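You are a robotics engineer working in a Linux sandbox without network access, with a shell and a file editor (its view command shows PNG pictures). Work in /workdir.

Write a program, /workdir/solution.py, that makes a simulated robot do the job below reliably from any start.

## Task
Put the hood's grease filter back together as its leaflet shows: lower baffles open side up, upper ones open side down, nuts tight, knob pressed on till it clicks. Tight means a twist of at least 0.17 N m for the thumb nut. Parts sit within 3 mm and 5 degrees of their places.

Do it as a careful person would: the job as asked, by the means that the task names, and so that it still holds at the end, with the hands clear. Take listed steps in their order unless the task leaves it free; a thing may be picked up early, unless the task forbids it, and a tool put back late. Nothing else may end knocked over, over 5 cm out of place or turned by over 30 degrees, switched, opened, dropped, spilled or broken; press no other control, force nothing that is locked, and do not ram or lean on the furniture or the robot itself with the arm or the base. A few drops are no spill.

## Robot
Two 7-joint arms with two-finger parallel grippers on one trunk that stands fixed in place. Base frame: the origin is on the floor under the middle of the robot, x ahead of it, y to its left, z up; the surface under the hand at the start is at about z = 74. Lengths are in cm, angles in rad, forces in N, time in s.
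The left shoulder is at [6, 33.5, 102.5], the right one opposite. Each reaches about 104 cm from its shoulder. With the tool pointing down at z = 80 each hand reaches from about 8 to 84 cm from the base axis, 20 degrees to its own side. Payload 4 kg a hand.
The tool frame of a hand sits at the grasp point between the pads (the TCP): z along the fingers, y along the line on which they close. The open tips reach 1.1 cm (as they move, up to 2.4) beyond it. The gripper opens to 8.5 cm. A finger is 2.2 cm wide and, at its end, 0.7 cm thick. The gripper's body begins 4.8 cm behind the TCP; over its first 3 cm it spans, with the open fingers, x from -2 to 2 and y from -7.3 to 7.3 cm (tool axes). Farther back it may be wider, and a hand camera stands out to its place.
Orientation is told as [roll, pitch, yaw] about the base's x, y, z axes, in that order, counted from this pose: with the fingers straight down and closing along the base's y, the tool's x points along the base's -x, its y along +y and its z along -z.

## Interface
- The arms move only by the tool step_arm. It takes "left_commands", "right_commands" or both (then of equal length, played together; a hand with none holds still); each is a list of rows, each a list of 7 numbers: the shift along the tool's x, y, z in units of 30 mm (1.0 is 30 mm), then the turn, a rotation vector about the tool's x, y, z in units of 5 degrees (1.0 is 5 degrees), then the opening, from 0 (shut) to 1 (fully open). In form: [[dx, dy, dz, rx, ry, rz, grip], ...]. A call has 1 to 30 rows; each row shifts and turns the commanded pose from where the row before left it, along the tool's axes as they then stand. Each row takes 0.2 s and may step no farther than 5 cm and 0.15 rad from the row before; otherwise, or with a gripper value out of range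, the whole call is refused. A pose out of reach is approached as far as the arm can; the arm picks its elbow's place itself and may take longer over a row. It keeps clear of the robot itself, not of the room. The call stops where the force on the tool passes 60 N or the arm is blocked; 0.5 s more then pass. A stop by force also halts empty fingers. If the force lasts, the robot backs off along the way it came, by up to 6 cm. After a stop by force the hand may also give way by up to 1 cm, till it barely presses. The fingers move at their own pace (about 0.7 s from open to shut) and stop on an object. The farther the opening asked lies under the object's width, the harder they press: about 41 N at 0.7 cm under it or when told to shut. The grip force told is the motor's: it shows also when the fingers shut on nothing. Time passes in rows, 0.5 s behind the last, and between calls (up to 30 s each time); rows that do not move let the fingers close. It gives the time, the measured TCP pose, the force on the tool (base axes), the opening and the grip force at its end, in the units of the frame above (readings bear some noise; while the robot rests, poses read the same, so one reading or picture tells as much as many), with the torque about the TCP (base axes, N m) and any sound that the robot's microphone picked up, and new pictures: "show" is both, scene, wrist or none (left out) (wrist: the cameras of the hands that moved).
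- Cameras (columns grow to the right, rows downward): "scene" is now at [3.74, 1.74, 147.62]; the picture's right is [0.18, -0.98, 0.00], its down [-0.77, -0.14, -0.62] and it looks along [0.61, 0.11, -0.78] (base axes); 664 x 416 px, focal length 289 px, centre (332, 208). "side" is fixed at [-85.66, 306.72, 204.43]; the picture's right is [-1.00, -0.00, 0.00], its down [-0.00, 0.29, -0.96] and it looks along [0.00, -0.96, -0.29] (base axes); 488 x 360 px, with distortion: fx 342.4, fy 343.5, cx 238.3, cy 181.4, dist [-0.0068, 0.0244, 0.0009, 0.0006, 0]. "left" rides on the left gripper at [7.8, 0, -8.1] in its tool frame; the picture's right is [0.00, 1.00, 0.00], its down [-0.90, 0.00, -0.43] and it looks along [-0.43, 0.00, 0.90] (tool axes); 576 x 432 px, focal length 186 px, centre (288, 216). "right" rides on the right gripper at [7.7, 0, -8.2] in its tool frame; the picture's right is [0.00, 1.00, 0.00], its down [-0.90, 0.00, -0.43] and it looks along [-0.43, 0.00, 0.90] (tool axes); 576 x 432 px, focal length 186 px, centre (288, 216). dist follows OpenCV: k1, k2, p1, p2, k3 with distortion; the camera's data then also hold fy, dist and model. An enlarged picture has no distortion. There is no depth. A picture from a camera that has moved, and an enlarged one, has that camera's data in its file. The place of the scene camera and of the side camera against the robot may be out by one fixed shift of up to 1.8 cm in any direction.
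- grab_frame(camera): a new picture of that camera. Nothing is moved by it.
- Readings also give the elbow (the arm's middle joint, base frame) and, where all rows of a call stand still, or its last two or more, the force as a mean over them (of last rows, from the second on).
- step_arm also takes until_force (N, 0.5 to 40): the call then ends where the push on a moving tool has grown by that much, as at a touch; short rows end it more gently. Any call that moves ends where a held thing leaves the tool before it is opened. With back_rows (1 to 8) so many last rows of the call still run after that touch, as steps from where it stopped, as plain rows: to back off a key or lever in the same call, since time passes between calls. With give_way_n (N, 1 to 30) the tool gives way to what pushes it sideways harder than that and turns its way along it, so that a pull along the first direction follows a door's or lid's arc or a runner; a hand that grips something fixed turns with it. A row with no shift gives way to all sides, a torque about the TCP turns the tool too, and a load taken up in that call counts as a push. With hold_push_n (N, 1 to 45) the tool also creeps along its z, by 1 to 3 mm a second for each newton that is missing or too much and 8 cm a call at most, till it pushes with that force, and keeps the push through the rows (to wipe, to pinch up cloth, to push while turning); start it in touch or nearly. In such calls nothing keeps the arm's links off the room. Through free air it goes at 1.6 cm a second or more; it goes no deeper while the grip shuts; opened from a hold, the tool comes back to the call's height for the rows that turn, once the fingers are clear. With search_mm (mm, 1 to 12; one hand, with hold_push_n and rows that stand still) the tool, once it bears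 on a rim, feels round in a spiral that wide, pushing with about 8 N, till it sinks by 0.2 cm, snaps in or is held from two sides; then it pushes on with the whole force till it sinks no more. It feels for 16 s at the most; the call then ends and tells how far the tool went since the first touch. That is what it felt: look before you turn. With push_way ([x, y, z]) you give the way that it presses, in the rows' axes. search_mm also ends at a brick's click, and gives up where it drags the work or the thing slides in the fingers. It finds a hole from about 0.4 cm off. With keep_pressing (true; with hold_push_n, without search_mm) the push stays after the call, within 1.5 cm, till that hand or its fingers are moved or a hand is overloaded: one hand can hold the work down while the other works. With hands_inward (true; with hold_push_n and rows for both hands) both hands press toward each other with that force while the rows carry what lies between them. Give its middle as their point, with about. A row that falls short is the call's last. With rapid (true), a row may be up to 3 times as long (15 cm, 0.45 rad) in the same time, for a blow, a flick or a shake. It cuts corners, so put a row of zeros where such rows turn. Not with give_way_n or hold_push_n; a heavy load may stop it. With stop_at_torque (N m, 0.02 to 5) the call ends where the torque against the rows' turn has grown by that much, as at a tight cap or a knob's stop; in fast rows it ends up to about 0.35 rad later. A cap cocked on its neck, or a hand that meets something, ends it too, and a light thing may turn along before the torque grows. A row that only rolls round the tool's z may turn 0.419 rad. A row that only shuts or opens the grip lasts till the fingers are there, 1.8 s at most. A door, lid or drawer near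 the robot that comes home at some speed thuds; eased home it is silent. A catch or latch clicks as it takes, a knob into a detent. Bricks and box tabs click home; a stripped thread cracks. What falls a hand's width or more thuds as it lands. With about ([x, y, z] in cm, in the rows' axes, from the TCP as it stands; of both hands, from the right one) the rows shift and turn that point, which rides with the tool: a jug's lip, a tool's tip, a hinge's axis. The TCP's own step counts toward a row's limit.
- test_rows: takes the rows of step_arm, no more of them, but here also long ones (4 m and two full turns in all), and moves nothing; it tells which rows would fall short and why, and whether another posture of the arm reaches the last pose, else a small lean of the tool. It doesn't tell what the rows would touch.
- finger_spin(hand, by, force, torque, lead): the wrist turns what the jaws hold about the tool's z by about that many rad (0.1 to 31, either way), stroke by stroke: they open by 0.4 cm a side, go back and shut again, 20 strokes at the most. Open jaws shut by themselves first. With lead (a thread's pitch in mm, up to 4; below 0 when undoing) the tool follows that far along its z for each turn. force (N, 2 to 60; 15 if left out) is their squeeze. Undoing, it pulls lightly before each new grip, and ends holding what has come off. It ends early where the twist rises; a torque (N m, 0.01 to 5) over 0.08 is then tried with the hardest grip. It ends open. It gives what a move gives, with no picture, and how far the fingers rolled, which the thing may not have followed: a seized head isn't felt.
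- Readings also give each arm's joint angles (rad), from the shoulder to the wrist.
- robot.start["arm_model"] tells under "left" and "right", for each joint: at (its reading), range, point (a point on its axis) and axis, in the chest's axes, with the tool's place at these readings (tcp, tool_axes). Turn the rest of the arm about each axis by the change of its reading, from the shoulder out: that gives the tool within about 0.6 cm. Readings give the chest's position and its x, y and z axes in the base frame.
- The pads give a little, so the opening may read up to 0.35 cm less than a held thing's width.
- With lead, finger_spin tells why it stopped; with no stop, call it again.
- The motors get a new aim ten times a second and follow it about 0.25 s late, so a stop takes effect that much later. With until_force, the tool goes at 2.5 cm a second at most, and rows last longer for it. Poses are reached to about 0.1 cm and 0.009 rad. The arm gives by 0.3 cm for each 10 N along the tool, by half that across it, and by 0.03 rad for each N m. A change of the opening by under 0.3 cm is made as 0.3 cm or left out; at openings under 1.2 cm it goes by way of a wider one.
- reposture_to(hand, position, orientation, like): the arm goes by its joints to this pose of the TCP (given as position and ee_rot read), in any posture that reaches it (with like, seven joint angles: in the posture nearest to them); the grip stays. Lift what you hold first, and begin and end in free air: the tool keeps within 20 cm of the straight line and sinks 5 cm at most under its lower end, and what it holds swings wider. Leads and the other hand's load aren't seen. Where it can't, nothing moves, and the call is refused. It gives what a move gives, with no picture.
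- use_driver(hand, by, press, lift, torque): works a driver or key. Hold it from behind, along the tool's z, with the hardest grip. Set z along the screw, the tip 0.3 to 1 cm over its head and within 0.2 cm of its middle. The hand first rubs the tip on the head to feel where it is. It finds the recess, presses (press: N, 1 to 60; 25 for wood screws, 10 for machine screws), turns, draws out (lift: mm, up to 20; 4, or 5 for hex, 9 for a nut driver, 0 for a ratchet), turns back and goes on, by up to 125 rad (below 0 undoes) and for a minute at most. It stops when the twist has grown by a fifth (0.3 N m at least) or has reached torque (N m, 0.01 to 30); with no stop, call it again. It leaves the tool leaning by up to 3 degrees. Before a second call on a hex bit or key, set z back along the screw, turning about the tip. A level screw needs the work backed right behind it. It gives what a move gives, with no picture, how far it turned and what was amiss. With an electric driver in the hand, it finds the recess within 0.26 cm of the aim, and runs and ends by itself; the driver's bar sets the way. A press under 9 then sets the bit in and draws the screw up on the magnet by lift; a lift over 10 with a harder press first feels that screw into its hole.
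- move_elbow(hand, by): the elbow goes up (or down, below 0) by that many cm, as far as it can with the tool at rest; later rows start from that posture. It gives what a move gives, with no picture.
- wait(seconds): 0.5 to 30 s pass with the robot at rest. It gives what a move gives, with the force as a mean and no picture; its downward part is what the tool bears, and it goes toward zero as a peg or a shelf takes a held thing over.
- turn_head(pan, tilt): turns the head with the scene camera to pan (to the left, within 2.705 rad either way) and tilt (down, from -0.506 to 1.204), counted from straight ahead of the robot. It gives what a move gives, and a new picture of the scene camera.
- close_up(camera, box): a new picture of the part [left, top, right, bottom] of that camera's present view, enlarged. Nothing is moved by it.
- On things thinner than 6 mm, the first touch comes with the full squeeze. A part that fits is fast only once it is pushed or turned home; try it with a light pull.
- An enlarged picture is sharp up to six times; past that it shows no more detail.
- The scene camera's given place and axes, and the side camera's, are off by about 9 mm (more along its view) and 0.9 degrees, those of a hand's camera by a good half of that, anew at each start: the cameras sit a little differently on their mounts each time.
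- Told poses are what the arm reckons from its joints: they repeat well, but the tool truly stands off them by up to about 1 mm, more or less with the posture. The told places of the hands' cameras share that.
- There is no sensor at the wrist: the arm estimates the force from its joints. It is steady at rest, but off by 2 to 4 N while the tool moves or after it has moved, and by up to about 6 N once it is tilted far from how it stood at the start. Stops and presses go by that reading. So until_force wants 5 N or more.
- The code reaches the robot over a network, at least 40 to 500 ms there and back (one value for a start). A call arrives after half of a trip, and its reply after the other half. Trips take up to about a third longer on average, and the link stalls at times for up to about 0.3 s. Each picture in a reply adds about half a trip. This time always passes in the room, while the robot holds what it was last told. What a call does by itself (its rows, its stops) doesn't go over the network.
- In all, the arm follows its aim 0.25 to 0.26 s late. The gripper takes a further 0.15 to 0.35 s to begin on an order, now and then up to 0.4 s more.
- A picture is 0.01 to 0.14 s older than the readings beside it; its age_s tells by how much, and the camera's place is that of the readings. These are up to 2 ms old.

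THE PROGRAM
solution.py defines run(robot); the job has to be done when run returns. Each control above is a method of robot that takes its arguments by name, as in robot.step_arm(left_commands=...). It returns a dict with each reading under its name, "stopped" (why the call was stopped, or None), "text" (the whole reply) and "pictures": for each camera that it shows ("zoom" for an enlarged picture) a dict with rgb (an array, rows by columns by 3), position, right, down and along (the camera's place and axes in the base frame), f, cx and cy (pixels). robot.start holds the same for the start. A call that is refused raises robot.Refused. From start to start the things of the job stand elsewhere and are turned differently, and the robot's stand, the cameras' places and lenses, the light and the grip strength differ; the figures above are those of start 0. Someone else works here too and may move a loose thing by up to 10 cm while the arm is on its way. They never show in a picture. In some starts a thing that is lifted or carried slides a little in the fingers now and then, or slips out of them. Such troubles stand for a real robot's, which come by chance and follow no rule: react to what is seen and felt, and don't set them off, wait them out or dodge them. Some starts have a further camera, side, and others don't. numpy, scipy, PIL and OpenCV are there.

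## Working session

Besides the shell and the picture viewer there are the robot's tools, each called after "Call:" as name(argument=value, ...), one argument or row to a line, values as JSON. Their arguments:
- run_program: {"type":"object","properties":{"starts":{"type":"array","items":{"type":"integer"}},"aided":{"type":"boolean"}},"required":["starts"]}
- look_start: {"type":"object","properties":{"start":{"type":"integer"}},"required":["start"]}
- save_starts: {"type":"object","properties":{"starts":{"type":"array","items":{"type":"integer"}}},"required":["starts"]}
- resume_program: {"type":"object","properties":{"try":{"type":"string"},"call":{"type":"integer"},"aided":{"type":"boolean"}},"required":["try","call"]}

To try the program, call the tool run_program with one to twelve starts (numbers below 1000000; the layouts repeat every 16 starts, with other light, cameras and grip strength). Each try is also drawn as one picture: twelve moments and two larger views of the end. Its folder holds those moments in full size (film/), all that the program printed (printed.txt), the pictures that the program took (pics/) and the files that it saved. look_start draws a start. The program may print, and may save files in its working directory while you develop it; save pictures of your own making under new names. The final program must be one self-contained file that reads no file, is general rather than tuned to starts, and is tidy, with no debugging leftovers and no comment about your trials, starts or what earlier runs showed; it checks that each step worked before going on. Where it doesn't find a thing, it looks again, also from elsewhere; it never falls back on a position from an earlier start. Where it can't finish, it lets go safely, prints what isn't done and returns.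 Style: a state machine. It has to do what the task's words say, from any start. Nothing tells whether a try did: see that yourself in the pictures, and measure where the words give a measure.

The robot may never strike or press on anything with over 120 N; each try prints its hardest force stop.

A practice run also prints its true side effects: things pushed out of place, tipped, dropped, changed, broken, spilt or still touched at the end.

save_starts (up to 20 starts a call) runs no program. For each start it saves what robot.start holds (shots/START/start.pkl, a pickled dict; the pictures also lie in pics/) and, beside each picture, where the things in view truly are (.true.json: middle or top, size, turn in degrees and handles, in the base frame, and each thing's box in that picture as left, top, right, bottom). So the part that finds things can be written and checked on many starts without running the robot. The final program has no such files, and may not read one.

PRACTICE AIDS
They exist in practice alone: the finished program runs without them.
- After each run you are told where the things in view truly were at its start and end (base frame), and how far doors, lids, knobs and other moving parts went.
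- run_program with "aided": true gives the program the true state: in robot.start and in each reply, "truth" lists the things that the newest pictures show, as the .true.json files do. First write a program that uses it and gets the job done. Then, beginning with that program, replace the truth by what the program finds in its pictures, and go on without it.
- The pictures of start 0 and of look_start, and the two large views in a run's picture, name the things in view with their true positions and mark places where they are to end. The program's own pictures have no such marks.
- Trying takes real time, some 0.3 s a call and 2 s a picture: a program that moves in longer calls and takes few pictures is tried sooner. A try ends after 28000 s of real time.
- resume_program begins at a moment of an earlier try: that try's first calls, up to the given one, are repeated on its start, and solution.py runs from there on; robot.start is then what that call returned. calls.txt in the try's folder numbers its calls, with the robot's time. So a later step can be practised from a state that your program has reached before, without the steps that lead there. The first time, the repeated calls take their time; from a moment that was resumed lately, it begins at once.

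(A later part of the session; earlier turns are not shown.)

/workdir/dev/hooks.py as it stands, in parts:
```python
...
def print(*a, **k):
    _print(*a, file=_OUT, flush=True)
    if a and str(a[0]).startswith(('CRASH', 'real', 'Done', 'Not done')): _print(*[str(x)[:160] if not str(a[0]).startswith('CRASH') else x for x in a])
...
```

Call:
run_program(
  starts=[0,2,3,4,6,7,8,10,11,13,15],
  aided=true,
)

```text
start 0: the program ran to its end; ended at 1688 s after 659 calls; force stops 0; side effects: none; picture: runs/019_start0/film.png
truly, at the start (base frame, cm): filter frame middle [70.5, 1.5, 77.2], turned -90.0 degrees; baffle middle [70.0, 19.0, 75.8], turned -90.0 degrees; baffle middle [70.0, 24.6, 75.8], turned -90.0 degrees; baffle middle [70.0, 30.2, 75.8], turned -90.0 degrees; baffle middle [72.6, 35.8, 75.8], turned -94.0 degrees; baffle middle [60.8, 46.6, 75.5], turned 102.0 degrees; baffle middle [70.0, -16.0, 75.8], turned 90.0 degrees; baffle middle [70.0, -21.8, 75.8], turned 90.0 degrees; baffle middle [70.0, -27.6, 75.8], turned 90.0 degrees; baffle middle [70.0, -33.4, 75.8], turned 90.0 degrees; clamp bar middle [56.2, 16.5, 75.6], turned -90.0 degrees; clamp bar middle [56.2, -13.5, 75.6], turned -90.0 degrees; thumb nut middle [44.2, 0.9, 74.7], turned 177.0 degrees; thumb nut middle [50.8, 15.5, 75.9], turned -90.0 degrees; thumb nut middle [44.9, -4.5, 74.7], turned 25.0 degrees; thumb nut middle [46.6, -10.4, 75.1], turned 62.0 degrees
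truly, at the end (base frame, cm): filter frame middle [70.2, 1.6, 77.2], turned -90.0 degrees; baffle middle [70.2, -6.9, 76.2], turned -90.0 degrees; baffle middle [70.2, 10.0, 76.2], turned -90.0 degrees; baffle middle [70.2, -2.7, 76.2], turned -90.0 degrees; baffle middle [70.2, 1.5, 76.2], turned -90.0 degrees; baffle middle [70.1, 5.8, 76.2], turned 90.0 degrees; baffle middle [70.2, 7.9, 76.8], turned 90.0 degrees; baffle middle [70.2, 3.7, 76.8], turned 90.0 degrees; baffle middle [70.1, -0.5, 76.8], turned 90.0 degrees; baffle middle [70.1, -4.7, 76.8], turned 90.0 degrees; clamp bar middle [61.3, 1.6, 77.9], turned -90.0 degrees; clamp bar middle [79.1, 1.6, 77.9], turned -90.0 degrees; thumb nut middle [61.4, 13.2, 79.0], turned -52.0 degrees; thumb nut middle [79.0, 13.2, 79.0], turned 49.0 degrees; thumb nut middle [78.9, -10.0, 79.0], turned 134.0 degrees; thumb nut middle [61.3, -10.0, 79.0], turned -113.0 degrees
Done: the filter is together.
real time 2618 troubles 1 cpu 120

start 2: the program ran to its end; ended at 1664 s after 658 calls; force stops 0; side effects: none; picture: runs/019_start2/film.png
truly, at the start (base frame, cm): filter frame middle [70.5, 6.5, 77.2], turned -90.0 degrees; baffle middle [70.0, 24.0, 75.8], turned -90.0 degrees; baffle middle [70.0, 29.6, 75.8], turned -90.0 degrees; baffle middle [70.0, 35.2, 75.8], turned -90.0 degrees; baffle middle [70.0, 40.8, 75.8], turned -90.0 degrees; baffle middle [72.7, 53.1, 74.6], turned 86.0 degrees; baffle middle [70.0, -11.0, 75.8], turned 90.0 degrees; baffle middle [70.0, -16.8, 75.8], turned 90.0 degrees; baffle middle [70.0, -22.6, 75.8], turned 90.0 degrees; baffle middle [70.0, -28.4, 75.8], turned 90.0 degrees; clamp bar middle [56.2, 21.5, 75.6], turned -90.0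 degrees; clamp bar middle [56.2, -8.5, 75.6], turned -90.0 degrees; thumb nut middle [50.8, 13.5, 75.9], turned -90.0 degrees; thumb nut middle [41.0, 15.2, 74.7], turned -16.0 degrees; thumb nut middle [45.2, 1.2, 74.7], turned -13.0 degrees; thumb nut middle [46.7, -12.4, 75.2], turned -95.0 degrees
truly, at the end (base frame, cm): filter frame middle [70.5, 6.3, 77.2], turned -91.0 degrees; baffle middle [70.5, -2.2, 76.2], turned -91.0 degrees; baffle middle [70.7, 14.7, 76.2], turned -90.0 degrees; baffle middle [70.4, 2.0, 76.2], turned -91.0 degrees; baffle middle [70.5, 6.3, 76.2], turned -91.0 degrees; baffle middle [70.6, 10.5, 76.2], turned 90.0 degrees; baffle middle [70.6, 12.6, 76.8], turned 90.0 degrees; baffle middle [70.6, 8.4, 76.8], turned 89.0 degrees; baffle middle [70.6, 4.1, 76.8], turned 89.0 degrees; baffle middle [70.4, 0.0, 76.8], turned 89.0 degrees; clamp bar middle [79.3, 6.1, 77.9], turned -90.0 degrees; clamp bar middle [61.7, 6.4, 77.9], turned -91.0 degrees; thumb nut middle [79.4, 17.8, 79.0], turned 51.0 degrees; thumb nut middle [61.8, 18.0, 79.0], turned 98.0 degrees; thumb nut middle [61.6, -5.2, 79.0], turned 130.0 degrees; thumb nut middle [79.2, -5.4, 79.0], turned 58.0 degrees
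Done: the filter is together.
real time 2679 troubles 0 cpu 106

start 3: the program ran to its end; ended at 1696 s after 640 calls; force stops 0; side effects: none; picture: runs/019_start3/film.png
truly, at the start (base frame, cm): filter frame middle [70.5, 1.5, 77.2], turned -90.0 degrees; baffle middle [70.0, 19.0, 75.8], turned -90.0 degrees; baffle middle [70.0, 24.6, 75.8], turned -90.0 degrees; baffle middle [70.0, 30.2, 75.8], turned -90.0 degrees; baffle middle [70.0, 35.8, 75.8], turned -90.0 degrees; baffle middle [60.6, 44.7, 75.8], turned 114.0 degrees; baffle middle [70.0, -16.0, 75.8], turned 90.0 degrees; baffle middle [70.0, -21.8, 75.8], turned 90.0 degrees; baffle middle [70.0, -27.6, 75.8], turned 90.0 degrees; baffle middle [70.0, -33.4, 75.8], turned 90.0 degrees; clamp bar middle [56.2, 16.5, 75.6], turned -90.0 degrees; clamp bar middle [56.2, -13.5, 75.6], turned -90.0 degrees; thumb nut middle [50.8, 8.5, 75.9], turned -90.0 degrees; thumb nut middle [43.6, -4.8, 74.7], turned -29.0 degrees; thumb nut middle [42.8, -0.1, 74.7], turned 74.0 degrees; thumb nut middle [52.4, -15.9, 75.9], turned 78.0 degrees
truly, at the end (base frame, cm): filter frame middle [70.1, 1.5, 77.2], turned -90.0 degrees; baffle middle [70.1, -6.9, 76.2], turned -91.0 degrees; baffle middle [70.1, 9.8, 76.2], turned -90.0 degrees; baffle middle [70.1, -2.8, 76.2], turned -90.0 degrees; baffle middle [70.1, 1.4, 76.2], turned -90.0 degrees; baffle middle [70.1, 5.7, 76.2], turned 90.0 degrees; baffle middle [70.2, 7.8, 76.8], turned 90.0 degrees; baffle middle [70.1, -4.8, 76.8], turned 89.0 degrees; baffle middle [70.1, 3.6, 76.8], turned 90.0 degrees; baffle middle [70.1, -0.7, 76.8], turned 90.0 degrees; clamp bar middle [61.2, 1.5, 77.9], turned -90.0 degrees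; clamp bar middle [78.8, 1.3, 77.9], turned -90.0 degrees; thumb nut middle [61.4, 13.1, 79.0], turned 19.0 degrees; thumb nut middle [61.2, -10.1, 79.0], turned 63.0 degrees; thumb nut middle [79.0, 13.0, 79.0], turned -144.0 degrees; thumb nut middle [78.8, -10.2, 79.0], turned -175.0 degrees
Done: the filter is together.
real time 2667 troubles 1 cpu 104

start 4: the program ran to its end; ended at 1791 s after 643 calls; force stops 0; side effects: none; picture: runs/019_start4/film.png
truly, at the start (base frame, cm): filter frame middle [70.5, 6.5, 77.2], turned -90.0 degrees; baffle middle [70.0, 24.0, 75.8], turned -90.0 degrees; baffle middle [70.0, 29.6, 75.8], turned -90.0 degrees; baffle middle [72.4, 36.3, 75.8], turned -89.0 degrees; baffle middle [70.0, 40.8, 75.8], turned -90.0 degrees; baffle middle [70.3, 49.3, 75.8], turned 71.0 degrees; baffle middle [70.0, -11.0, 75.8], turned 90.0 degrees; baffle middle [70.0, -16.8, 75.8], turned 90.0 degrees; baffle middle [70.0, -22.6, 75.8], turned 90.0 degrees; baffle middle [70.0, -28.4, 75.8], turned 90.0 degrees; clamp bar middle [56.2, 21.5, 75.6], turned -90.0 degrees; clamp bar middle [56.2, -8.5, 75.6], turned -90.0 degrees; thumb nut middle [45.0, 20.5, 74.7], turned -121.0 degrees; thumb nut middle [50.8, 20.5, 75.9], turned -90.0 degrees; thumb nut middle [44.0, 6.1, 74.7], turned 101.0 degrees; thumb nut middle [48.1, -5.0, 75.9], turned -46.0 degrees
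truly, at the end (base frame, cm): filter frame middle [70.3, 6.4, 77.2], turned -91.0 degrees; baffle middle [70.2, -2.1, 76.2], turned -91.0 degrees; baffle middle [70.3, 10.5, 76.2], turned -91.0 degrees; baffle middle [70.4, 14.8, 76.2], turned -91.0 degrees; baffle middle [70.2, 2.2, 76.2], turned -91.0 degrees; baffle middle [70.3, 6.4, 76.2], turned 89.0 degrees; baffle middle [70.3, 12.7, 76.8], turned 89.0 degrees; baffle middle [70.3, 8.5, 76.8], turned 89.0 degrees; baffle middle [70.3, 4.2, 76.8], turned 90.0 degrees; baffle middle [70.2, 0.1, 76.8], turned 89.0 degrees; clamp bar middle [61.5, 6.4, 77.9], turned -91.0 degrees; clamp bar middle [79.1, 6.4, 77.9], turned -91.0 degrees; thumb nut middle [79.2, 17.9, 79.0], turned -8.0 degrees; thumb nut middle [61.6, 18.1, 79.0], turned 6.0 degrees; thumb nut middle [61.4, -5.1, 79.0], turned -139.0 degrees; thumb nut middle [79.0, -5.3, 79.0], turned 65.0 degrees
Done: the filter is together.
real time 2760 troubles 0 cpu 92

start 6: the program ran to its end; ended at 1634 s after 639 calls; force stops 0; side effects: none; picture: runs/019_start6/film.png
truly, at the start (base frame, cm): filter frame middle [70.8, 1.7, 77.2], turned -90.0 degrees; baffle middle [70.3, 19.2, 75.8], turned -90.0 degrees; baffle middle [70.3, 24.8, 75.8], turned -90.0 degrees; baffle middle [70.3, 30.4, 75.8], turned -90.0 degrees; baffle middle [70.3, 36.0, 75.8], turned -90.0 degrees; baffle middle [70.3, 41.6, 75.8], turned -90.0 degrees; baffle middle [70.4, -15.8, 75.8], turned 90.0 degrees; baffle middle [70.4, -21.6, 75.8], turned 90.0 degrees; baffle middle [70.4, -27.4, 75.8], turned 90.0 degrees; baffle middle [70.4, -33.2, 75.8], turned 90.0 degrees; clamp bar middle [56.5, 16.7, 75.6], turned -90.0 degrees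; clamp bar middle [56.6, -13.3, 75.6], turned -90.0 degrees; thumb nut middle [41.6, 8.8, 74.7], turned -138.0 degrees; thumb nut middle [45.3, -6.2, 74.7], turned -89.0 degrees; thumb nut middle [44.6, 16.9, 74.7], turned 76.0 degrees; thumb nut middle [58.0, -33.3, 75.9], turned 110.0 degrees
truly, at the end (base frame, cm): filter frame middle [70.5, 1.6, 77.2], turned -90.0 degrees; baffle middle [70.4, -6.9, 76.2], turned -91.0 degrees; baffle middle [70.6, 10.0, 76.2], turned -90.0 degrees; baffle middle [70.5, -2.6, 76.2], turned -91.0 degrees; baffle middle [70.5, 1.6, 76.2], turned -91.0 degrees; baffle middle [70.6, 5.8, 76.2], turned -91.0 degrees; baffle middle [70.6, 7.9, 76.8], turned 89.0 degrees; baffle middle [70.6, 3.6, 76.8], turned 90.0 degrees; baffle middle [70.4, -4.7, 76.8], turned 90.0 degrees; baffle middle [70.5, -0.5, 76.8], turned 89.0 degrees; clamp bar middle [61.7, 1.6, 77.9], turned -91.0 degrees; clamp bar middle [79.4, 1.5, 77.9], turned -91.0 degrees; thumb nut middle [61.6, -9.9, 79.0], turned -54.0 degrees; thumb nut middle [61.8, 13.3, 79.0], turned 25.0 degrees; thumb nut middle [79.4, 13.1, 79.0], turned -167.0 degrees; thumb nut middle [79.2, -10.1, 79.0], turned -123.0 degrees
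Done: the filter is together.
real time 2590 troubles 1 cpu 92

start 7: the program ran to its end; ended at 1686 s after 612 calls; force stops 0; side effects: none; picture: runs/019_start7/film.png
truly, at the start (base frame, cm): filter frame middle [75.5, -3.5, 77.2], turned -90.0 degrees; baffle middle [75.0, 14.0, 75.8], turned -90.0 degrees; baffle middle [75.0, 19.6, 75.8], turned -90.0 degrees; baffle middle [75.0, 25.2, 75.8], turned -90.0 degrees; baffle middle [75.0, 30.8, 75.8], turned -90.0 degrees; baffle middle [75.0, 36.4, 75.8], turned -90.0 degrees; baffle middle [75.0, -21.0, 75.8], turned 90.0 degrees; baffle middle [75.0, -26.8, 75.8], turned 90.0 degrees; baffle middle [75.0, -32.6, 75.8], turned 90.0 degrees; baffle middle [75.0, -38.4, 75.8], turned 90.0 degrees; clamp bar middle [61.2, 11.5, 75.6], turned -90.0 degrees; clamp bar middle [62.2, -26.6, 75.6], turned 95.0 degrees; thumb nut middle [48.7, 5.1, 74.7], turned 66.0 degrees; thumb nut middle [46.9, -7.7, 74.7], turned 153.0 degrees; thumb nut middle [46.2, -1.6, 74.7], turned -155.0 degrees; thumb nut middle [53.7, -23.3, 75.9], turned -85.0 degrees
truly, at the end (base frame, cm): filter frame middle [75.5, -3.3, 77.2], turned -90.0 degrees; baffle middle [75.6, -11.7, 76.2], turned -90.0 degrees; baffle middle [75.4, 5.2, 76.2], turned -89.0 degrees; baffle middle [75.5, -7.5, 76.2], turned -89.0 degrees; baffle middle [75.5, -3.3, 76.2], turned -89.0 degrees; baffle middle [75.4, 0.9, 76.2], turned -89.0 degrees; baffle middle [75.4, 3.0, 76.8], turned 91.0 degrees; baffle middle [75.5, -1.2, 76.8], turned 91.0 degrees; baffle middle [75.5, -5.4, 76.8], turned 91.0 degrees; baffle middle [75.6, -9.6, 76.8], turned 91.0 degrees; clamp bar middle [66.8, -3.3, 77.9], turned -89.0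 degrees; clamp bar middle [84.3, -3.3, 77.9], turned 90.0 degrees; thumb nut middle [84.2, 8.4, 79.0], turned 158.0 degrees; thumb nut middle [66.8, -14.9, 79.0], turned -161.0 degrees; thumb nut middle [66.6, 8.3, 79.0], turned -27.0 degrees; thumb nut middle [84.4, -14.8, 79.0], turned 22.0 degrees
Done: the filter is together.
real time 2630 troubles 0 cpu 99

start 8: the program ran to its end; ended at 1657 s after 618 calls; force stops 0; side effects: none; picture: runs/019_start8/film.png
truly, at the start (base frame, cm): filter frame middle [74.5, -1.0, 77.2], turned -89.0 degrees; baffle middle [73.6, 16.5, 75.8], turned -89.0 degrees; baffle middle [73.6, 22.1, 75.8], turned -89.0 degrees; baffle middle [73.5, 27.7, 75.8], turned -89.0 degrees; baffle middle [73.4, 33.3, 75.8], turned -89.0 degrees; baffle middle [76.5, 43.6, 75.6], turned 84.0 degrees; baffle middle [74.3, -18.5, 75.8], turned 91.0 degrees; baffle middle [74.4, -24.3, 75.8], turned 91.0 degrees; baffle middle [74.5, -30.1, 75.8], turned 91.0 degrees; baffle middle [74.6, -35.9, 75.8], turned 91.0 degrees; clamp bar middle [59.9, 13.8, 75.6], turned -89.0 degrees; clamp bar middle [71.1, -43.9, 75.6], turned -5.0 degrees; thumb nut middle [47.1, 14.9, 74.7], turned 58.0 degrees; thumb nut middle [46.5, -1.6, 74.7], turned 2.0 degrees; thumb nut middle [46.1, 4.3, 74.7], turned -36.0 degrees; thumb nut middle [50.3, -17.2, 75.2], turned 94.0 degrees
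truly, at the end (base frame, cm): filter frame middle [74.0, -0.8, 77.2], turned -89.0 degrees; baffle middle [74.1, -9.3, 76.2], turned -89.0 degrees; baffle middle [73.8, 7.6, 76.2], turned -89.0 degrees; baffle middle [74.1, -5.0, 76.2], turned -89.0 degrees; baffle middle [74.0, -0.8, 76.2], turned -89.0 degrees; baffle middle [73.9, 3.4, 76.2], turned 91.0 degrees; baffle middle [73.9, 5.5, 76.8], turned 91.0 degrees; baffle middle [73.9, 1.3, 76.8], turned 91.0 degrees; baffle middle [74.0, -2.9, 76.8], turned 91.0 degrees; baffle middle [74.0, -7.1, 76.8], turned 91.0 degrees; clamp bar middle [82.9, -0.6, 77.9], turned -89.0 degrees; clamp bar middle [65.2, -1.0, 77.9], turned 91.0 degrees; thumb nut middle [82.6, 10.9, 79.0], turned 169.0 degrees; thumb nut middle [83.0, -12.3, 79.0], turned 108.0 degrees; thumb nut middle [65.4, -12.6, 79.0], turned 74.0 degrees; thumb nut middle [65.0, 10.6, 79.0], turned 95.0 degrees
Done: the filter is together.
real time 2708 troubles 0 cpu 116

start 10: the program ran to its end; ended at 1879 s after 703 calls; force stops 0; side effects: none; picture: runs/019_start10/film.png
truly, at the start (base frame, cm): filter frame middle [75.2, 0.2, 77.2], turned -89.0 degrees; baffle middle [52.8, 26.3, 75.8], turned -14.0 degrees; baffle middle [74.4, 23.3, 75.8], turned -89.0 degrees; baffle middle [74.3, 28.9, 75.8], turned -89.0 degrees; baffle middle [74.2, 34.5, 75.8], turned -89.0 degrees; baffle middle [74.2, 40.1, 75.8], turned -89.0 degrees; baffle middle [75.0, -17.3, 75.8], turned 91.0 degrees; baffle middle [75.0, -23.1, 75.8], turned 91.0 degrees; baffle middle [75.1, -28.9, 75.8], turned 91.0 degrees; baffle middle [75.2, -34.7, 75.8], turned 91.0 degrees; clamp bar middle [60.7, 15.0, 75.6], turned -89.0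 degrees; clamp bar middle [61.1, -15.0, 75.6], turned -89.0 degrees; thumb nut middle [55.4, 6.9, 75.9], turned -89.0 degrees; thumb nut middle [55.3, 13.9, 75.9], turned -89.0 degrees; thumb nut middle [48.4, 9.2, 74.7], turned 87.0 degrees; thumb nut middle [51.2, -12.1, 75.2], turned -89.0 degrees
truly, at the end (base frame, cm): filter frame middle [74.7, 0.2, 77.2], turned -89.0 degrees; baffle middle [74.6, 8.7, 76.2], turned -89.0 degrees; baffle middle [74.8, -8.2, 76.2], turned -90.0 degrees; baffle middle [74.8, -3.9, 76.2], turned -89.0 degrees; baffle middle [74.7, 0.2, 76.2], turned -89.0 degrees; baffle middle [74.7, 4.4, 76.2], turned -90.0 degrees; baffle middle [74.6, 6.6, 76.8], turned 91.0 degrees; baffle middle [74.7, 2.4, 76.8], turned 90.0 degrees; baffle middle [74.8, -1.8, 76.8], turned 91.0 degrees; baffle middle [74.8, -6.0, 76.8], turned 91.0 degrees; clamp bar middle [83.6, 0.4, 77.9], turned -89.0 degrees; clamp bar middle [66.0, 0.2, 77.9], turned -89.0 degrees; thumb nut middle [66.1, -11.5, 79.0], turned -23.0 degrees; thumb nut middle [65.8, 11.7, 79.0], turned -5.0 degrees; thumb nut middle [83.4, 12.0, 79.0], turned 168.0 degrees; thumb nut middle [83.7, -11.2, 79.0], turned 137.0 degrees
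Done: the filter is together.
real time 2875 troubles 1 cpu 125

start 11: the program ran to its end; ended at 1498 s after 551 calls; force stops 0; side effects: none; picture: runs/019_start11/film.png
truly, at the start (base frame, cm): filter frame middle [70.5, 1.5, 77.2], turned -90.0 degrees; baffle middle [70.0, 19.0, 75.8], turned -90.0 degrees; baffle middle [70.0, 24.6, 75.8], turned -90.0 degrees; baffle middle [70.0, 30.2, 75.8], turned -90.0 degrees; baffle middle [70.0, 35.8, 75.8], turned -90.0 degrees; baffle middle [72.5, 40.8, 75.8], turned -86.0 degrees; baffle middle [70.0, -16.0, 75.8], turned 90.0 degrees; baffle middle [70.0, -21.8, 75.8], turned 90.0 degrees; baffle middle [70.0, -27.6, 75.8], turned 90.0 degrees; baffle middle [70.0, -33.4, 75.8], turned 90.0 degrees; clamp bar middle [56.2, 16.5, 75.6], turned -90.0 degrees; clamp bar middle [66.3, -40.0, 75.6], turned -9.0 degrees; thumb nut middle [42.9, 16.8, 74.7], turned 114.0 degrees; thumb nut middle [44.5, 0.6, 74.7], turned -136.0 degrees; thumb nut middle [44.3, -4.6, 74.7], turned 62.0 degrees; thumb nut middle [50.8, -14.7, 75.9], turned -73.0 degrees
truly, at the end (base frame, cm): filter frame middle [70.0, 1.1, 77.2], turned -90.0 degrees; baffle middle [69.9, -7.3, 76.2], turned -90.0 degrees; baffle middle [70.1, 9.6, 76.2], turned -90.0 degrees; baffle middle [70.0, -3.1, 76.2], turned -90.0 degrees; baffle middle [69.9, 1.1, 76.2], turned -90.0 degrees; baffle middle [70.0, 5.3, 76.2], turned -90.0 degrees; baffle middle [70.1, 7.5, 76.8], turned 90.0 degrees; baffle middle [70.0, 3.2, 76.8], turned 90.0 degrees; baffle middle [70.0, -0.9, 76.8], turned 90.0 degrees; baffle middle [69.9, -5.2, 76.8], turned 90.0 degrees; clamp bar middle [78.9, 1.1, 77.9], turned -90.0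 degrees; clamp bar middle [61.3, 1.2, 77.9], turned 89.0 degrees; thumb nut middle [78.9, 12.7, 79.0], turned -131.0 degrees; thumb nut middle [61.3, 12.8, 79.0], turned -3.0 degrees; thumb nut middle [61.1, -10.4, 79.0], turned 154.0 degrees; thumb nut middle [78.7, -10.5, 79.0], turned 13.0 degrees
Done: the filter is together.
real time 2452 troubles 0 cpu 91

start 13: the program ran to its end; ended at 1899 s after 695 calls; force stops 0; side effects: none; picture: runs/019_start13/film.png
truly, at the start (base frame, cm): filter frame middle [70.7, 2.0, 77.2], turned -90.0 degrees; baffle middle [70.3, 19.5, 75.8], turned -90.0 degrees; baffle middle [70.3, 25.1, 75.8], turned -90.0 degrees; baffle middle [70.3, 30.7, 75.8], turned -90.0 degrees; baffle middle [70.4, 36.3, 75.8], turned -90.0 degrees; baffle middle [70.4, 41.9, 75.8], turned -90.0 degrees; baffle middle [70.2, -15.5, 75.8], turned 90.0 degrees; baffle middle [70.2, -21.3, 75.8], turned 90.0 degrees; baffle middle [70.2, -27.1, 75.8], turned 90.0 degrees; baffle middle [70.1, -32.9, 75.8], turned 90.0 degrees; clamp bar middle [56.5, 17.1, 75.6], turned -90.0 degrees; clamp bar middle [56.4, -12.9, 75.6], turned -90.0 degrees; thumb nut middle [43.0, 16.7, 74.7], turned 26.0 degrees; thumb nut middle [43.0, 6.5, 74.7], turned -17.0 degrees; thumb nut middle [41.5, -3.4, 74.7], turned 121.0 degrees; thumb nut middle [49.7, -10.9, 75.9], turned 54.0 degrees
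truly, at the end (base frame, cm): filter frame middle [70.4, 1.8, 77.2], turned -91.0 degrees; baffle middle [70.2, -6.6, 76.2], turned -92.0 degrees; baffle middle [70.5, 10.2, 76.2], turned -91.0 degrees; baffle middle [70.3, -2.4, 76.2], turned -91.0 degrees; baffle middle [70.4, 1.8, 76.2], turned -91.0 degrees; baffle middle [70.5, 6.0, 76.2], turned -91.0 degrees; baffle middle [70.6, 8.2, 76.8], turned 89.0 degrees; baffle middle [70.5, 3.9, 76.8], turned 89.0 degrees; baffle middle [70.3, -4.5, 76.8], turned 88.0 degrees; baffle middle [70.5, -0.3, 76.8], turned 88.0 degrees; clamp bar middle [61.6, 2.0, 77.9], turned -91.0 degrees; clamp bar middle [79.2, 1.7, 77.9], turned -91.0 degrees; thumb nut middle [79.5, 13.2, 79.0], turned 140.0 degrees; thumb nut middle [61.9, 13.6, 79.0], turned 118.0 degrees; thumb nut middle [61.4, -9.6, 79.0], turned -147.0 degrees; thumb nut middle [79.0, -10.0, 79.0], turned 139.0 degrees
Done: the filter is together.
real time 2823 troubles 1 cpu 147

start 15: the program ran to its end; ended at 1894 s after 683 calls; force stops 0; side effects: none; picture: runs/019_start15/film.png
truly, at the start (base frame, cm): filter frame middle [70.5, 1.5, 77.2], turned -90.0 degrees; baffle middle [70.0, 19.0, 75.8], turned -90.0 degrees; baffle middle [70.0, 24.6, 75.8], turned -90.0 degrees; baffle middle [70.0, 30.2, 75.8], turned -90.0 degrees; baffle middle [70.0, 35.8, 75.8], turned -90.0 degrees; baffle middle [70.0, 41.4, 75.8], turned -90.0 degrees; baffle middle [70.0, -16.0, 75.8], turned 90.0 degrees; baffle middle [70.0, -21.8, 75.8], turned 90.0 degrees; baffle middle [70.0, -27.6, 75.8], turned 90.0 degrees; baffle middle [70.0, -33.4, 75.8], turned 90.0 degrees; clamp bar middle [56.2, 16.5, 75.6], turned -90.0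 degrees; clamp bar middle [56.2, -13.5, 75.6], turned -90.0 degrees; thumb nut middle [41.7, 12.7, 74.7], turned -64.0 degrees; thumb nut middle [45.5, 4.5, 74.7], turned -177.0 degrees; thumb nut middle [50.8, -5.5, 75.9], turned -90.0 degrees; thumb nut middle [46.3, -13.9, 75.3], turned 94.0 degrees
truly, at the end (base frame, cm): filter frame middle [70.2, 1.5, 77.2], turned -90.0 degrees; baffle middle [70.3, -7.0, 76.2], turned -90.0 degrees; baffle middle [70.2, 9.9, 76.2], turned -90.0 degrees; baffle middle [70.2, 5.7, 76.2], turned -90.0 degrees; baffle middle [70.2, -2.8, 76.2], turned -90.0 degrees; baffle middle [70.3, 1.4, 76.2], turned -90.0 degrees; baffle middle [70.2, 7.7, 76.8], turned 90.0 degrees; baffle middle [70.3, 3.6, 76.8], turned 90.0 degrees; baffle middle [70.3, -0.6, 76.8], turned 90.0 degrees; baffle middle [70.2, -4.9, 76.8], turned 90.0 degrees; clamp bar middle [61.4, 1.4, 77.9], turned -90.0 degrees; clamp bar middle [79.1, 1.5, 77.9], turned -90.0 degrees; thumb nut middle [61.4, 13.0, 79.0], turned 40.0 degrees; thumb nut middle [79.0, 13.1, 79.0], turned -82.0 degrees; thumb nut middle [79.1, -10.1, 79.0], turned 17.0 degrees; thumb nut middle [61.5, -10.2, 79.0], turned 64.0 degrees
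Done: the filter is together.
real time 2852 troubles 1 cpu 137
```

```bash
cd /workdir; grep -H "Trouble\|^fallen" runs/019*/trace.txt | cut -c6-210; cat dev/stats.py; python3 dev/stats.py '019*' | cut -c1-200; grep -h KNOB_PIN runs/019*/trace.txt | awk '{print $4}' | tr '\n' ' '
```

```text
019_start0/trace.txt:Trouble: the lower baffle has moved
019_start10/trace.txt:Trouble: the thumb nut has moved
019_start13/trace.txt:Trouble: the fingers met something on their way in
019_start13/trace.txt:fallen#0 v39 NUT from [ 49.8 -11.   76.4] -> NUT g=-13 mid [ 49.7 -10.9  76. ] tilt 0 | truth ([49.7, -10.9, 75.9], 0) cpu 17
019_start13/trace.txt:fallen#1 v178 KNOB from [43.4 -8.3 76.1] -> KNOB g=-0 mid [43.4 -8.4 75.3] tilt 2 | truth None cpu 15
019_start15/trace.txt:Trouble: the lower baffle has moved
019_start15/trace.txt:fallen#0 v140 NUT from [ 46.2 -14.   75.4] -> NUT g=80 mid [ 46.3 -14.   75.3] tilt 91 | truth ([46.3, -13.9, 75.3], 90) cpu 15
019_start3/trace.txt:Trouble: stopped in row 5 (right hand): the held thing left the tool; the commanded pose is now the measured one
019_start6/trace.txt:Trouble: stopped in row 5 (right hand): the held thing left the tool; the commanded pose is now the measured one
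019_start7/trace.txt:fallen#0 v21 BAR from [ 62.3 -26.6  75.6] -> BAR g=68 mid [ 62.3 -26.6  75.6] tilt 4 | truth ([62.2, -26.6, 75.6], 0) cpu 6
019_start8/trace.txt:fallen#0 v110 BAR from [59.9 28.8 75.6] -> BAR g=65 mid [59.9 28.8 75.5] tilt 4 | truth ([60.0, 28.8, 75.6], 0) cpu 5
# stats.py RUNGLOB : spreads of the readings that the checks go by
import sys,glob,re,numpy as np
np.set_printoptions(precision=2,suppress=True,linewidth=200)
for f in sorted(glob.glob(f'/workdir/runs/{sys.argv[1]}/trace.txt')):
    L=open(f).read().split('\n'); st=None; slides=[]; H=[]; ST=[]; OS=[]; Q={}
    for i,l in enumerate(L):
        if l.startswith('state'): st=l.split()[1]
        m=re.match(r'\s+fit#(\d+) v\S+ (\w+) q=(\S+) at (\[.*?\]) d=(\[.*\])',l)
        if m and st in('insert','start_thread','set_on_stud','set_down','check_seat','check_nut','press_knob'):
            d=np.array(eval(m[5])); Q.setdefault((m[2]=='FRAME',),[]).append(float(m[3]))
            if m[2]!='FRAME' and st in('insert','start_thread','set_on_stud','set_down') and (abs(d[:3]).max()>.2 or abs(d[3:]).max()>.03): slides.append((i+1,m[2],m[3],d))
        if l.startswith('height'): H.append(float(l.split()[1]))
        if l.startswith('stray'): ST.append(float(l.split()[1]))
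        if l.startswith('over seat'): OS.append(float(l.split(']')[0].replace('[',' ').split()[-1]))
    print(f.split('/')[-2],'minq',{k[0]:min(v) for k,v in Q.items()}); print('  height',np.array(H)); print('  stray',np.array(ST)); print('  over',np.array(OS))
    for s in slides: print('  slide',*s)
019_start0 minq {False: 0.81, True: 0.62}
  height [-0.02 -0.08  0.02 -0.    0.14  0.14  0.01  0.06 -0.02 -0.01  0.01  0.54  0.56  0.57  0.52  0.11]
  stray [0.11 0.22 0.14 0.12 0.14 0.14 0.14 0.08 0.08 0.08 0.07]
  over [0.12 0.09 0.12 0.1  0.1  0.04]
019_start10 minq {False: 0.82, True: 0.62}
  height [-0.1  -0.07 -0.01  0.03  0.02  0.04 -0.01  0.03  0.08  0.06  0.05  0.61  0.57  0.66  0.58  0.14]
  stray [0.26 0.22 0.09 0.17 0.1  0.13 0.13 0.14 0.18 0.11 0.2 ]
  over [ 0.09  0.05  0.05  0.13  0.1  -0.02]
  slide 422 LOWER 0.86 [-0.07 -0.06 -0.37 -0.    0.01  0.  ]
019_start11 minq {False: 0.78, True: 0.68}
  height [-0.11 -0.01  0.03 -0.04 -0.03  0.06  0.02  0.02 -0.05 -0.02 -0.04  0.53  0.61  0.6   0.6   0.17]
  stray [0.15 0.11 0.1  0.1  0.07 0.17 0.16 0.17 0.16 0.09 0.11]
  over [ 0.    0.11  0.12 -0.    0.05 -0.05]
019_start13 minq {False: 0.83, True: 0.67}
  height [-0.13 -0.08  0.03  0.06  0.1   0.14  0.06  0.09  0.11  0.07  0.05  0.9   0.71  0.69  0.62  0.18]
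  stray [0.22 0.23 0.19 0.17 0.16 0.12 0.15 0.15 0.17 0.14 0.1 ]
  over [0.17 0.05 0.13 0.16 0.22 0.06]
019_start15 minq {False: 0.81, True: 0.66}
  height [-0.04 -0.09  0.06  0.02 -0.04 -0.01  0.07  0.03  0.02  0.03 -0.01  0.65  0.62  0.49  0.56  0.12]
  stray [0.12 0.18 0.11 0.11 0.09 0.11 0.14 0.13 0.15 0.08 0.13]
  over [ 0.12  0.1   0.06  0.12  0.1  -0.02]
019_start2 minq {False: 0.75, True: 0.63}
  height [-0.1  -0.12  0.01 -0.02  0.09 -0.04  0.06  0.03  0.11  1.05  0.89 -0.12  0.08  0.66  0.68  0.68  0.69  0.15]
  stray [0.17 0.18 0.18 0.15 0.17 0.11 0.11 0.1  0.11 0.16 0.13]
  over [0.11 0.13 0.14 0.14 0.17 0.09]
  slide 472 UPPER 0.96 [-0.1   0.02 -0.23 -0.    0.   -0.  ]
  slide 525 BAR 0.84 [-0.38  0.01 -0.16 -0.    0.02 -0.  ]
019_start3 minq {False: 0.8, True: 0.59}
  height [-0.08 -0.11 -0.03  0.02  0.05  0.02  0.12  0.09  0.12 -0.03 -0.07  0.6   0.65  0.6   0.69  0.18]
  stray [0.18 0.19 0.13 0.17 0.19 0.17 0.16 0.14 0.13 0.16 0.15]
  over [0.08 0.1  0.13 0.11 0.16 0.02]
019_start4 minq {False: 0.78, True: 0.63}
  height [-0.02 -0.    0.03  0.04  0.1   0.07  0.01 -0.01  0.02 -0.09 -0.02  0.54  0.63  0.65  0.66  0.19]
  stray [0.16 0.11 0.12 0.1  0.12 0.12 0.11 0.13 0.12 0.14 0.15]
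  over [ 0.1   0.07  0.15  0.11  0.1  -0.01]
019_start6 minq {False: 0.84, True: 0.65}
  height [-0.   -0.13 -0.   -0.01 -0.02 -0.02  0.04  0.01  0.03  0.06  0.08  0.56  0.74  0.75  0.67  0.21]
  stray [0.09 0.26 0.11 0.13 0.12 0.1  0.1  0.15 0.11 0.06 0.21]
  over [ 0.11  0.13  0.09  0.1   0.1  -0.02]
  slide 184 LOWER 0.91 [-0.16  0.03 -0.21 -0.    0.01  0.  ]
019_start7 minq {False: 0.81, True: 0.61}
  height [-0.08 -0.09  0.06  0.07 -0.01  0.01  0.19  0.13  0.08 -0.06  0.05  0.74  0.71  0.96  0.69  0.76  0.07]
  stray [0.24 0.13 0.18 0.15 0.18 0.17 0.16 0.16 0.11 0.26 0.14]
  over [ 0.05  0.11  0.06  0.18  0.06 -0.01]
019_start8 minq {False: 0.79, True: 0.59}
  height [-0.16 -0.14  0.04  0.03  0.12 -0.01  0.2  -0.1  -0.05  0.06 -0.    0.42  0.52  0.75  0.59  0.12]
  stray [0.13 0.24 0.11 0.05 0.08 0.13 0.11 0.07 0.1  0.25 0.16]
  over [0.11 0.05 0.08 0.09 0.15 0.01]
  slide 732 NUT 0.89 [-0.19 -0.01  0.17 -0.    0.04 -0.  ]
q=0.61 q=0.39 q=0.58 q=0.41 q=0.57 q=0.41 q=0.58 q=0.30 q=0.64 q=0.40 q=0.64 q=0.40 q=0.57 q=0.39 q=0.62 q=0.45 q=0.55 q=0.42 q=0.60 q=0.37 q=0.55 q=0.42 
```

View /workdir/runs/019_start13/film.png

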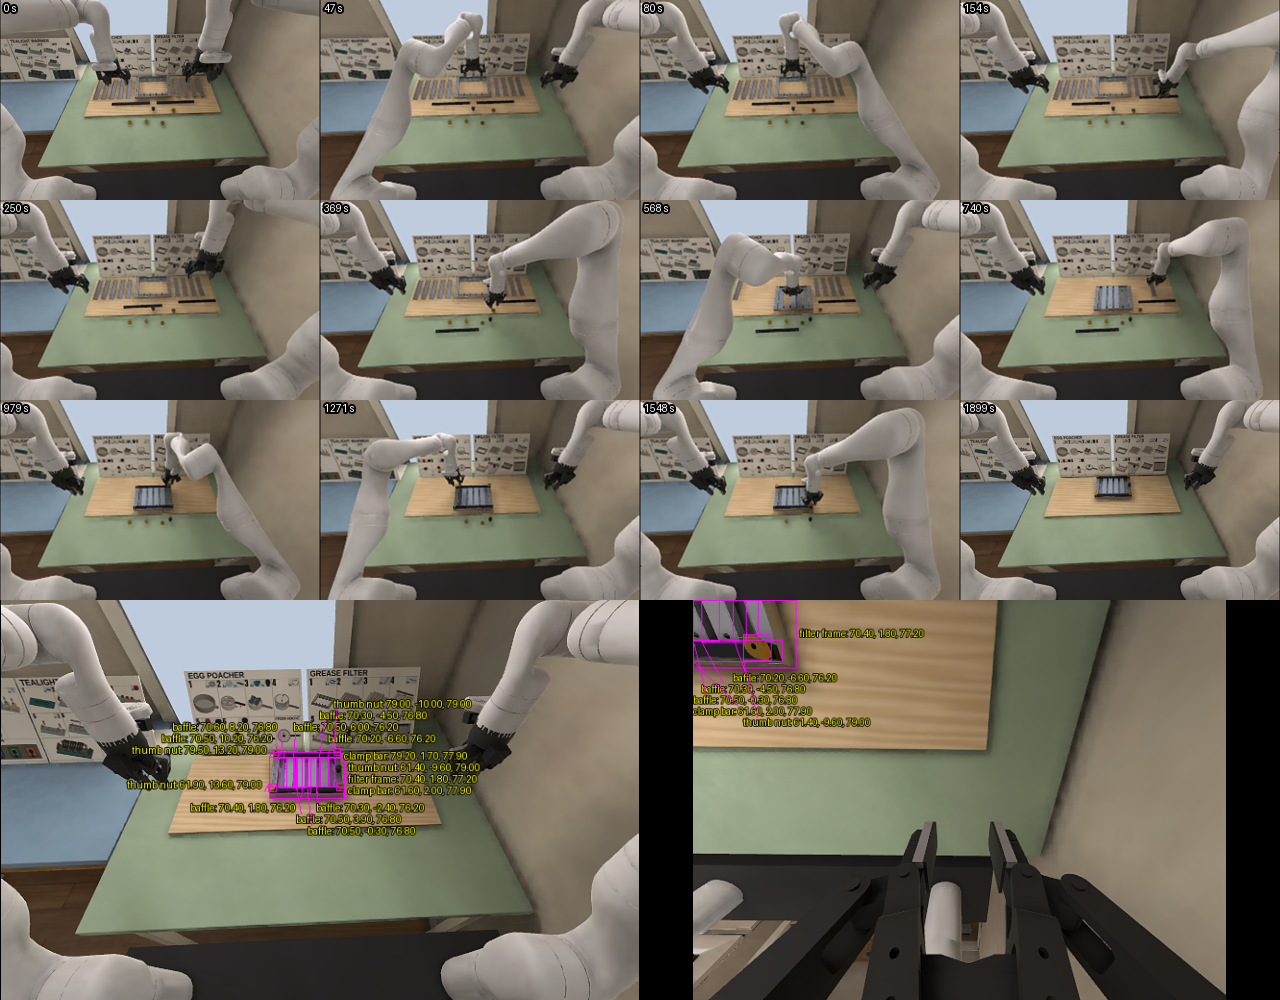

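```bash
cd /workdir; n=$(grep -n "Trouble" runs/019_start13/trace.txt | head -1 | cut -d: -f1); sed -n "$((n-22)),$((n+1))p" runs/019_start13/trace.txt | cut -c1-200; for s in 13 7 8 15; do echo == $s; grep -B14 "^fallen" runs/019_start$s/trace.txt | grep "fit#\|^state\|^loose" | cut -c1-160; done
```

```text
state choose
state examine
  [81] t=165.4 r step_a n=4  p=[56.6, -29.8, 85.41] r=[0.0, 0.199, -1.564] F=[-1.3, -3.9, -0.4] w=2.24 g=0.0 ey=-41.2 J=[-0.3, 0.7, -0.4, 1.6, 0.1, 0.9, 1.5] 
  [82] t=166.3 r step_a n=1  p=[56.56, -29.79, 85.82] r=[0.0, 0.199, -1.564] F=[-0.8, -2.8, 0.3] w=2.24 g=0.1 ey=-41.2 J=[-0.3, 0.7, -0.4, 1.6, 0.0, 0.9, 1.5] 
  [83] t=167.6 r step_a n=2  p=[56.6, -29.29, 85.83] r=[-0.002, 0.002, -1.566] F=[-0.3, -1.6, 0.5] w=2.24 g=0.1 ey=-35.7 J=[-0.1, 0.7, -0.2, 1.6, 0.2, 0.9, 1.3] 
  [84] t=169.9 r step_a n=7  p=[51.3, -33.1, 93.66] r=[0.0, 0.004, -2.352] F=[-0.2, -1.3, 1.6] w=2.24 g=0.1 ey=-34.61 J=[-0.1, 0.4, -0.1, 1.7, 0.0, 1.0, 0.8] 
  [85] t=172.0 r step_a n=7  p=[45.99, -36.92, 101.41] r=[-0.007, 0.004, 3.136] F=[-2.3, -1.2, -0.5] w=2.24 g=0.0 ey=-33.81 J=[-0.0, 0.3, 0.1, 1.7, -0.0, 1.2, 0.1] 
  [86] t=175.1 l step_a n=9  p=[48.39, 22.61, 94.85] r=[-0.051, 0.063, -2.304] F=[-0.8, -1.5, 0.8] w=5.04 g=0.0 ey=24.2 J=[0.6, 0.4, 0.4, 1.7, -0.1, 1.1, -1.0] 
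  [87] t=177.8 l step_a n=10  p=[50.44, 10.12, 89.0] r=[0.003, 0.15, -1.571] F=[-0.5, -0.6, 0.4] w=5.04 g=0.0 ey=12.79 J=[0.9, 0.7, 0.5, 1.5, -0.2, 1.1, -1.9] 
  [89] t=180.8 l step_a n=8  p=[62.45, 10.1, 89.02] r=[0.003, 0.148, -1.572] F=[0.0, -0.8, 0.8] w=5.04 g=0.0 ey=12.8 J=[0.7, 0.9, 0.5, 1.0, -0.3, 1.3, -1.8] 
    fit#34 v19 BAR q=0.94 at [56.395, 17.013, 75.247, 0.0, -0.0, 1.569] d=[-0.002, 0.027, 0.047, 0.0, -0.0, -0.001]
state judge
state pick_up
grip clamp bar left 0 1.78 0.0 [36.9 17.  74. ] 0.0
  [91] t=184.8 l step_a n=8  p=[61.11, 11.97, 88.03] r=[-0.038, 0.054, -2.309] F=[0.5, -0.4, 0.9] w=3.04 g=0.0 ey=17.5 J=[0.5, 0.8, 0.3, 1.2, -0.2, 1.2, -1.1] 
  [92] t=187.2 l step_a n=8  p=[59.44, 14.16, 86.71] r=[0.023, 0.0, 3.136] F=[0.7, -0.7, 1.9] w=3.04 g=0.0 ey=23.59 J=[0.4, 0.8, 0.0, 1.3, -0.1, 1.1, -0.3] 
  [93] t=189.5 l step_a n=8  p=[57.81, 16.38, 85.54] r=[0.077, 0.091, 2.302] F=[1.2, -0.8, 1.7] w=3.04 g=0.2 ey=30.49 J=[0.1, 0.7, -0.2, 1.5, 0.0, 0.9, 0.5] 
  [94] t=192.2 l step_a n=10  p=[56.42, 18.32, 82.57] r=[0.0, 0.199, 1.572] F=[0.9, -0.3, 2.4] w=3.04 g=0.0 ey=36.62 J=[-0.1, 0.8, -0.4, 1.6, 0.2, 0.8, 1.2] 
    fit#35 v21 BAR q=1.00 at [56.415, 17.03, 75.264, 0.0, 0.001, -1.573] d=[-0.016, 0.02, 0.018, 0.0, 0.001, -0.0]
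  [96] t=194.2 l step_a n=3  p=[56.46, 17.79, 79.9] r=[0.0, 0.199, 1.572] F=[1.3, -0.2, 1.8] w=3.04 g=0.1 ey=36.1 J=[-0.1, 0.8, -0.4, 1.6, 0.2, 0.7, 1.2] 
  [97] t=195.3 l step_a n=2  p=[56.47, 17.91, 79.84] r=[0.0, 0.199, 1.563] F=[0.9, -0.3, 1.8] w=3.04 g=0.2 ey=36.2 J=[-0.1, 0.8, -0.4, 1.6, 0.2, 0.7, 1.2] 
  [98] t=197.2 l step_a n=4 {'until_force': 9} p=[56.51, 17.59, 78.54] r=[0.002, 0.199, 1.563] F=[1.6, -0.4, 1.8] w=3.04 g=0.0 ey=35.88 J=[-0.1, 0.8, -0.4, 1.6, 0.2, 0.7, 1.2] stopped in row 4 (left h
Trouble: the fingers met something on their way in
state recover
== 13
state choose
state examine
    fit#64 v35 NUT q=0.72 at [49.71, -10.939, 75.273, 0.0, 0.0, 0.0] d=[0.21, 0.561, 0.073, 0.0, 0.0, 0.0]
    fit#65 v35 UPTURNED_NUT q=0.30 at [49.633, -10.954, 75.262, 0.0, 0.0, 0.0] d=[0.133, 0.546, 0.062, 0.0, 0.0, 0.0]
state hunt
    fit#66 v37 FRAME q=0.00 at [70.622, 1.95, 75.2, 0.0, 0.001, -0.002] d=[-0.0, 0.0, -0.0, 0.0, 0.0, -0.0]
    fit#247 v174 KNOB q=0.64 at [43.392, -8.379, 73.979, 0.0, 0.0, 0.784] d=[-0.031, -0.03, -0.021, 0.0, 0.0, 0.0]
    fit#248 v174 UPTURNED_KNOB q=0.19 at [43.133, -8.5, 74.055, 0.0, 0.0, 0.784] d=[-0.3, 0.068, 0.055, 0.0, 0.0, 0.0]
state hunt
    fit#249 v176 FRAME q=0.86 at [60.55, 1.748, 75.175, -0.001, 0.0, -0.017] d=[-0.012, -0.091, 0.022, -0.0, 0.0, -0.006]
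== 7
state examine
    fit#35 v19 BAR q=0.71 at [62.299, -26.595, 75.181, -0.001, -0.0, -1.494] d=[-0.0, 0.001, -0.019, -0.0, -0.001, -0.002]
state hunt
    fit#36 v21 FRAME q=0.83 at [75.661, -3.502, 75.22, 0.0, -0.002, -0.005] d=[0.064, -0.011, 0.026, -0.001, 0.0, -0.002]
== 8
    fit#148 v108 BAR q=0.62 at [59.913, 28.742, 75.099, 0.0, 0.0, -1.577] d=[0.024, -0.035, -0.101, 0.0, 0.001, -0.008]
state hunt
    fit#149 v110 FRAME q=0.00 at [60.736, -1.04, 75.187, -0.0, -0.0, 0.011] d=[0.0, 0.0, 0.0, -0.0, -0.0, 0.0]
== 15
    fit#161 v136 NUT q=0.39 at [46.205, -14.166, 75.231, 0.0, 0.0, 0.0] d=[-0.295, -0.416, 0.031, 0.0, 0.0, 0.0]
    fit#162 v136 NUT q=0.46 at [46.732, -13.481, 73.91, 0.0, 0.0, 0.0] d=[0.232, 0.269, -0.09, 0.0, 0.0, 0.0]
    fit#163 v136 NUT q=0.68 at [46.957, -13.996, 74.757, 0.059, -1.543, 0.032] d=[-0.081, -0.246, 0.105, 0.061, -0.543, 0.0]
    fit#164 v136 NUT q=0.71 at [46.989, -13.952, 75.339, 0.036, -1.582, 0.033] d=[0.129, -0.202, 0.219, 0.044, -0.082, 0.0]
    fit#165 v136 UPTURNED_NUT q=0.43 at [46.249, -14.074, 75.123, 0.0, 0.0, 0.0] d=[-0.251, -0.324, -0.077, 0.0, 0.0, 0.0]
    fit#166 v136 UPTURNED_NUT q=0.52 at [46.763, -13.961, 74.032, 0.0, 0.0, 0.0] d=[0.263, -0.211, 0.032, 0.0, 0.0, 0.0]
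state hunt
    fit#167 v138 FRAME q=0.70 at [60.271, 1.134, 75.184, 0.0, 0.0, 0.001] d=[-0.18, 0.099, 0.012, -0.001, 0.0, 0.004]
```

```bash
cd /workdir; grep -n "^  \[98\]" runs/019_start13/trace.txt | cut -c180-500; cat dev/show.py; cd dev; python3 show.py 019_start13 1 247 64; python3 - <<'EOF'
from PIL import Image
print(Image.open('/workdir/pics/a.png').size)
EOF
```

```text
 stopped in row 4 (left hand): the force on the tool changed by as much as was asked; the commanded pose now lies on the row's line, as far along as the tool got
# show.py RUN k FIT...   : overlays of logged fits
from lib import *
run=sys.argv[1]; k=float(sys.argv[2]); V,F=load(run); ims=[]
for a in sys.argv[3:]:
    if a[0]=='v': ims.append(cv2.resize(V[int(a[1:])].rgb,None,fx=k,fy=k,interpolation=cv2.INTER_CUBIC)); continue
    f=F[int(a)]; v=V[f['view']]; v.camera=f['camera']
    oth=[t for t in (thing(n,T) for n,T in f['others']) if t]
    im=draw(v,[thing(f['shape'],f['result'])],oth,k=k); cv2.putText(im,f"#{a} v{f['view']} {f['shape']} {f['q']:.2f}",(5,18),0,.6,(0,255,0),2); ims.append(im)
mont(ims,'/workdir/pics/a.png',max(1,int(1750/(576*k))),1)
(1728, 432)
```

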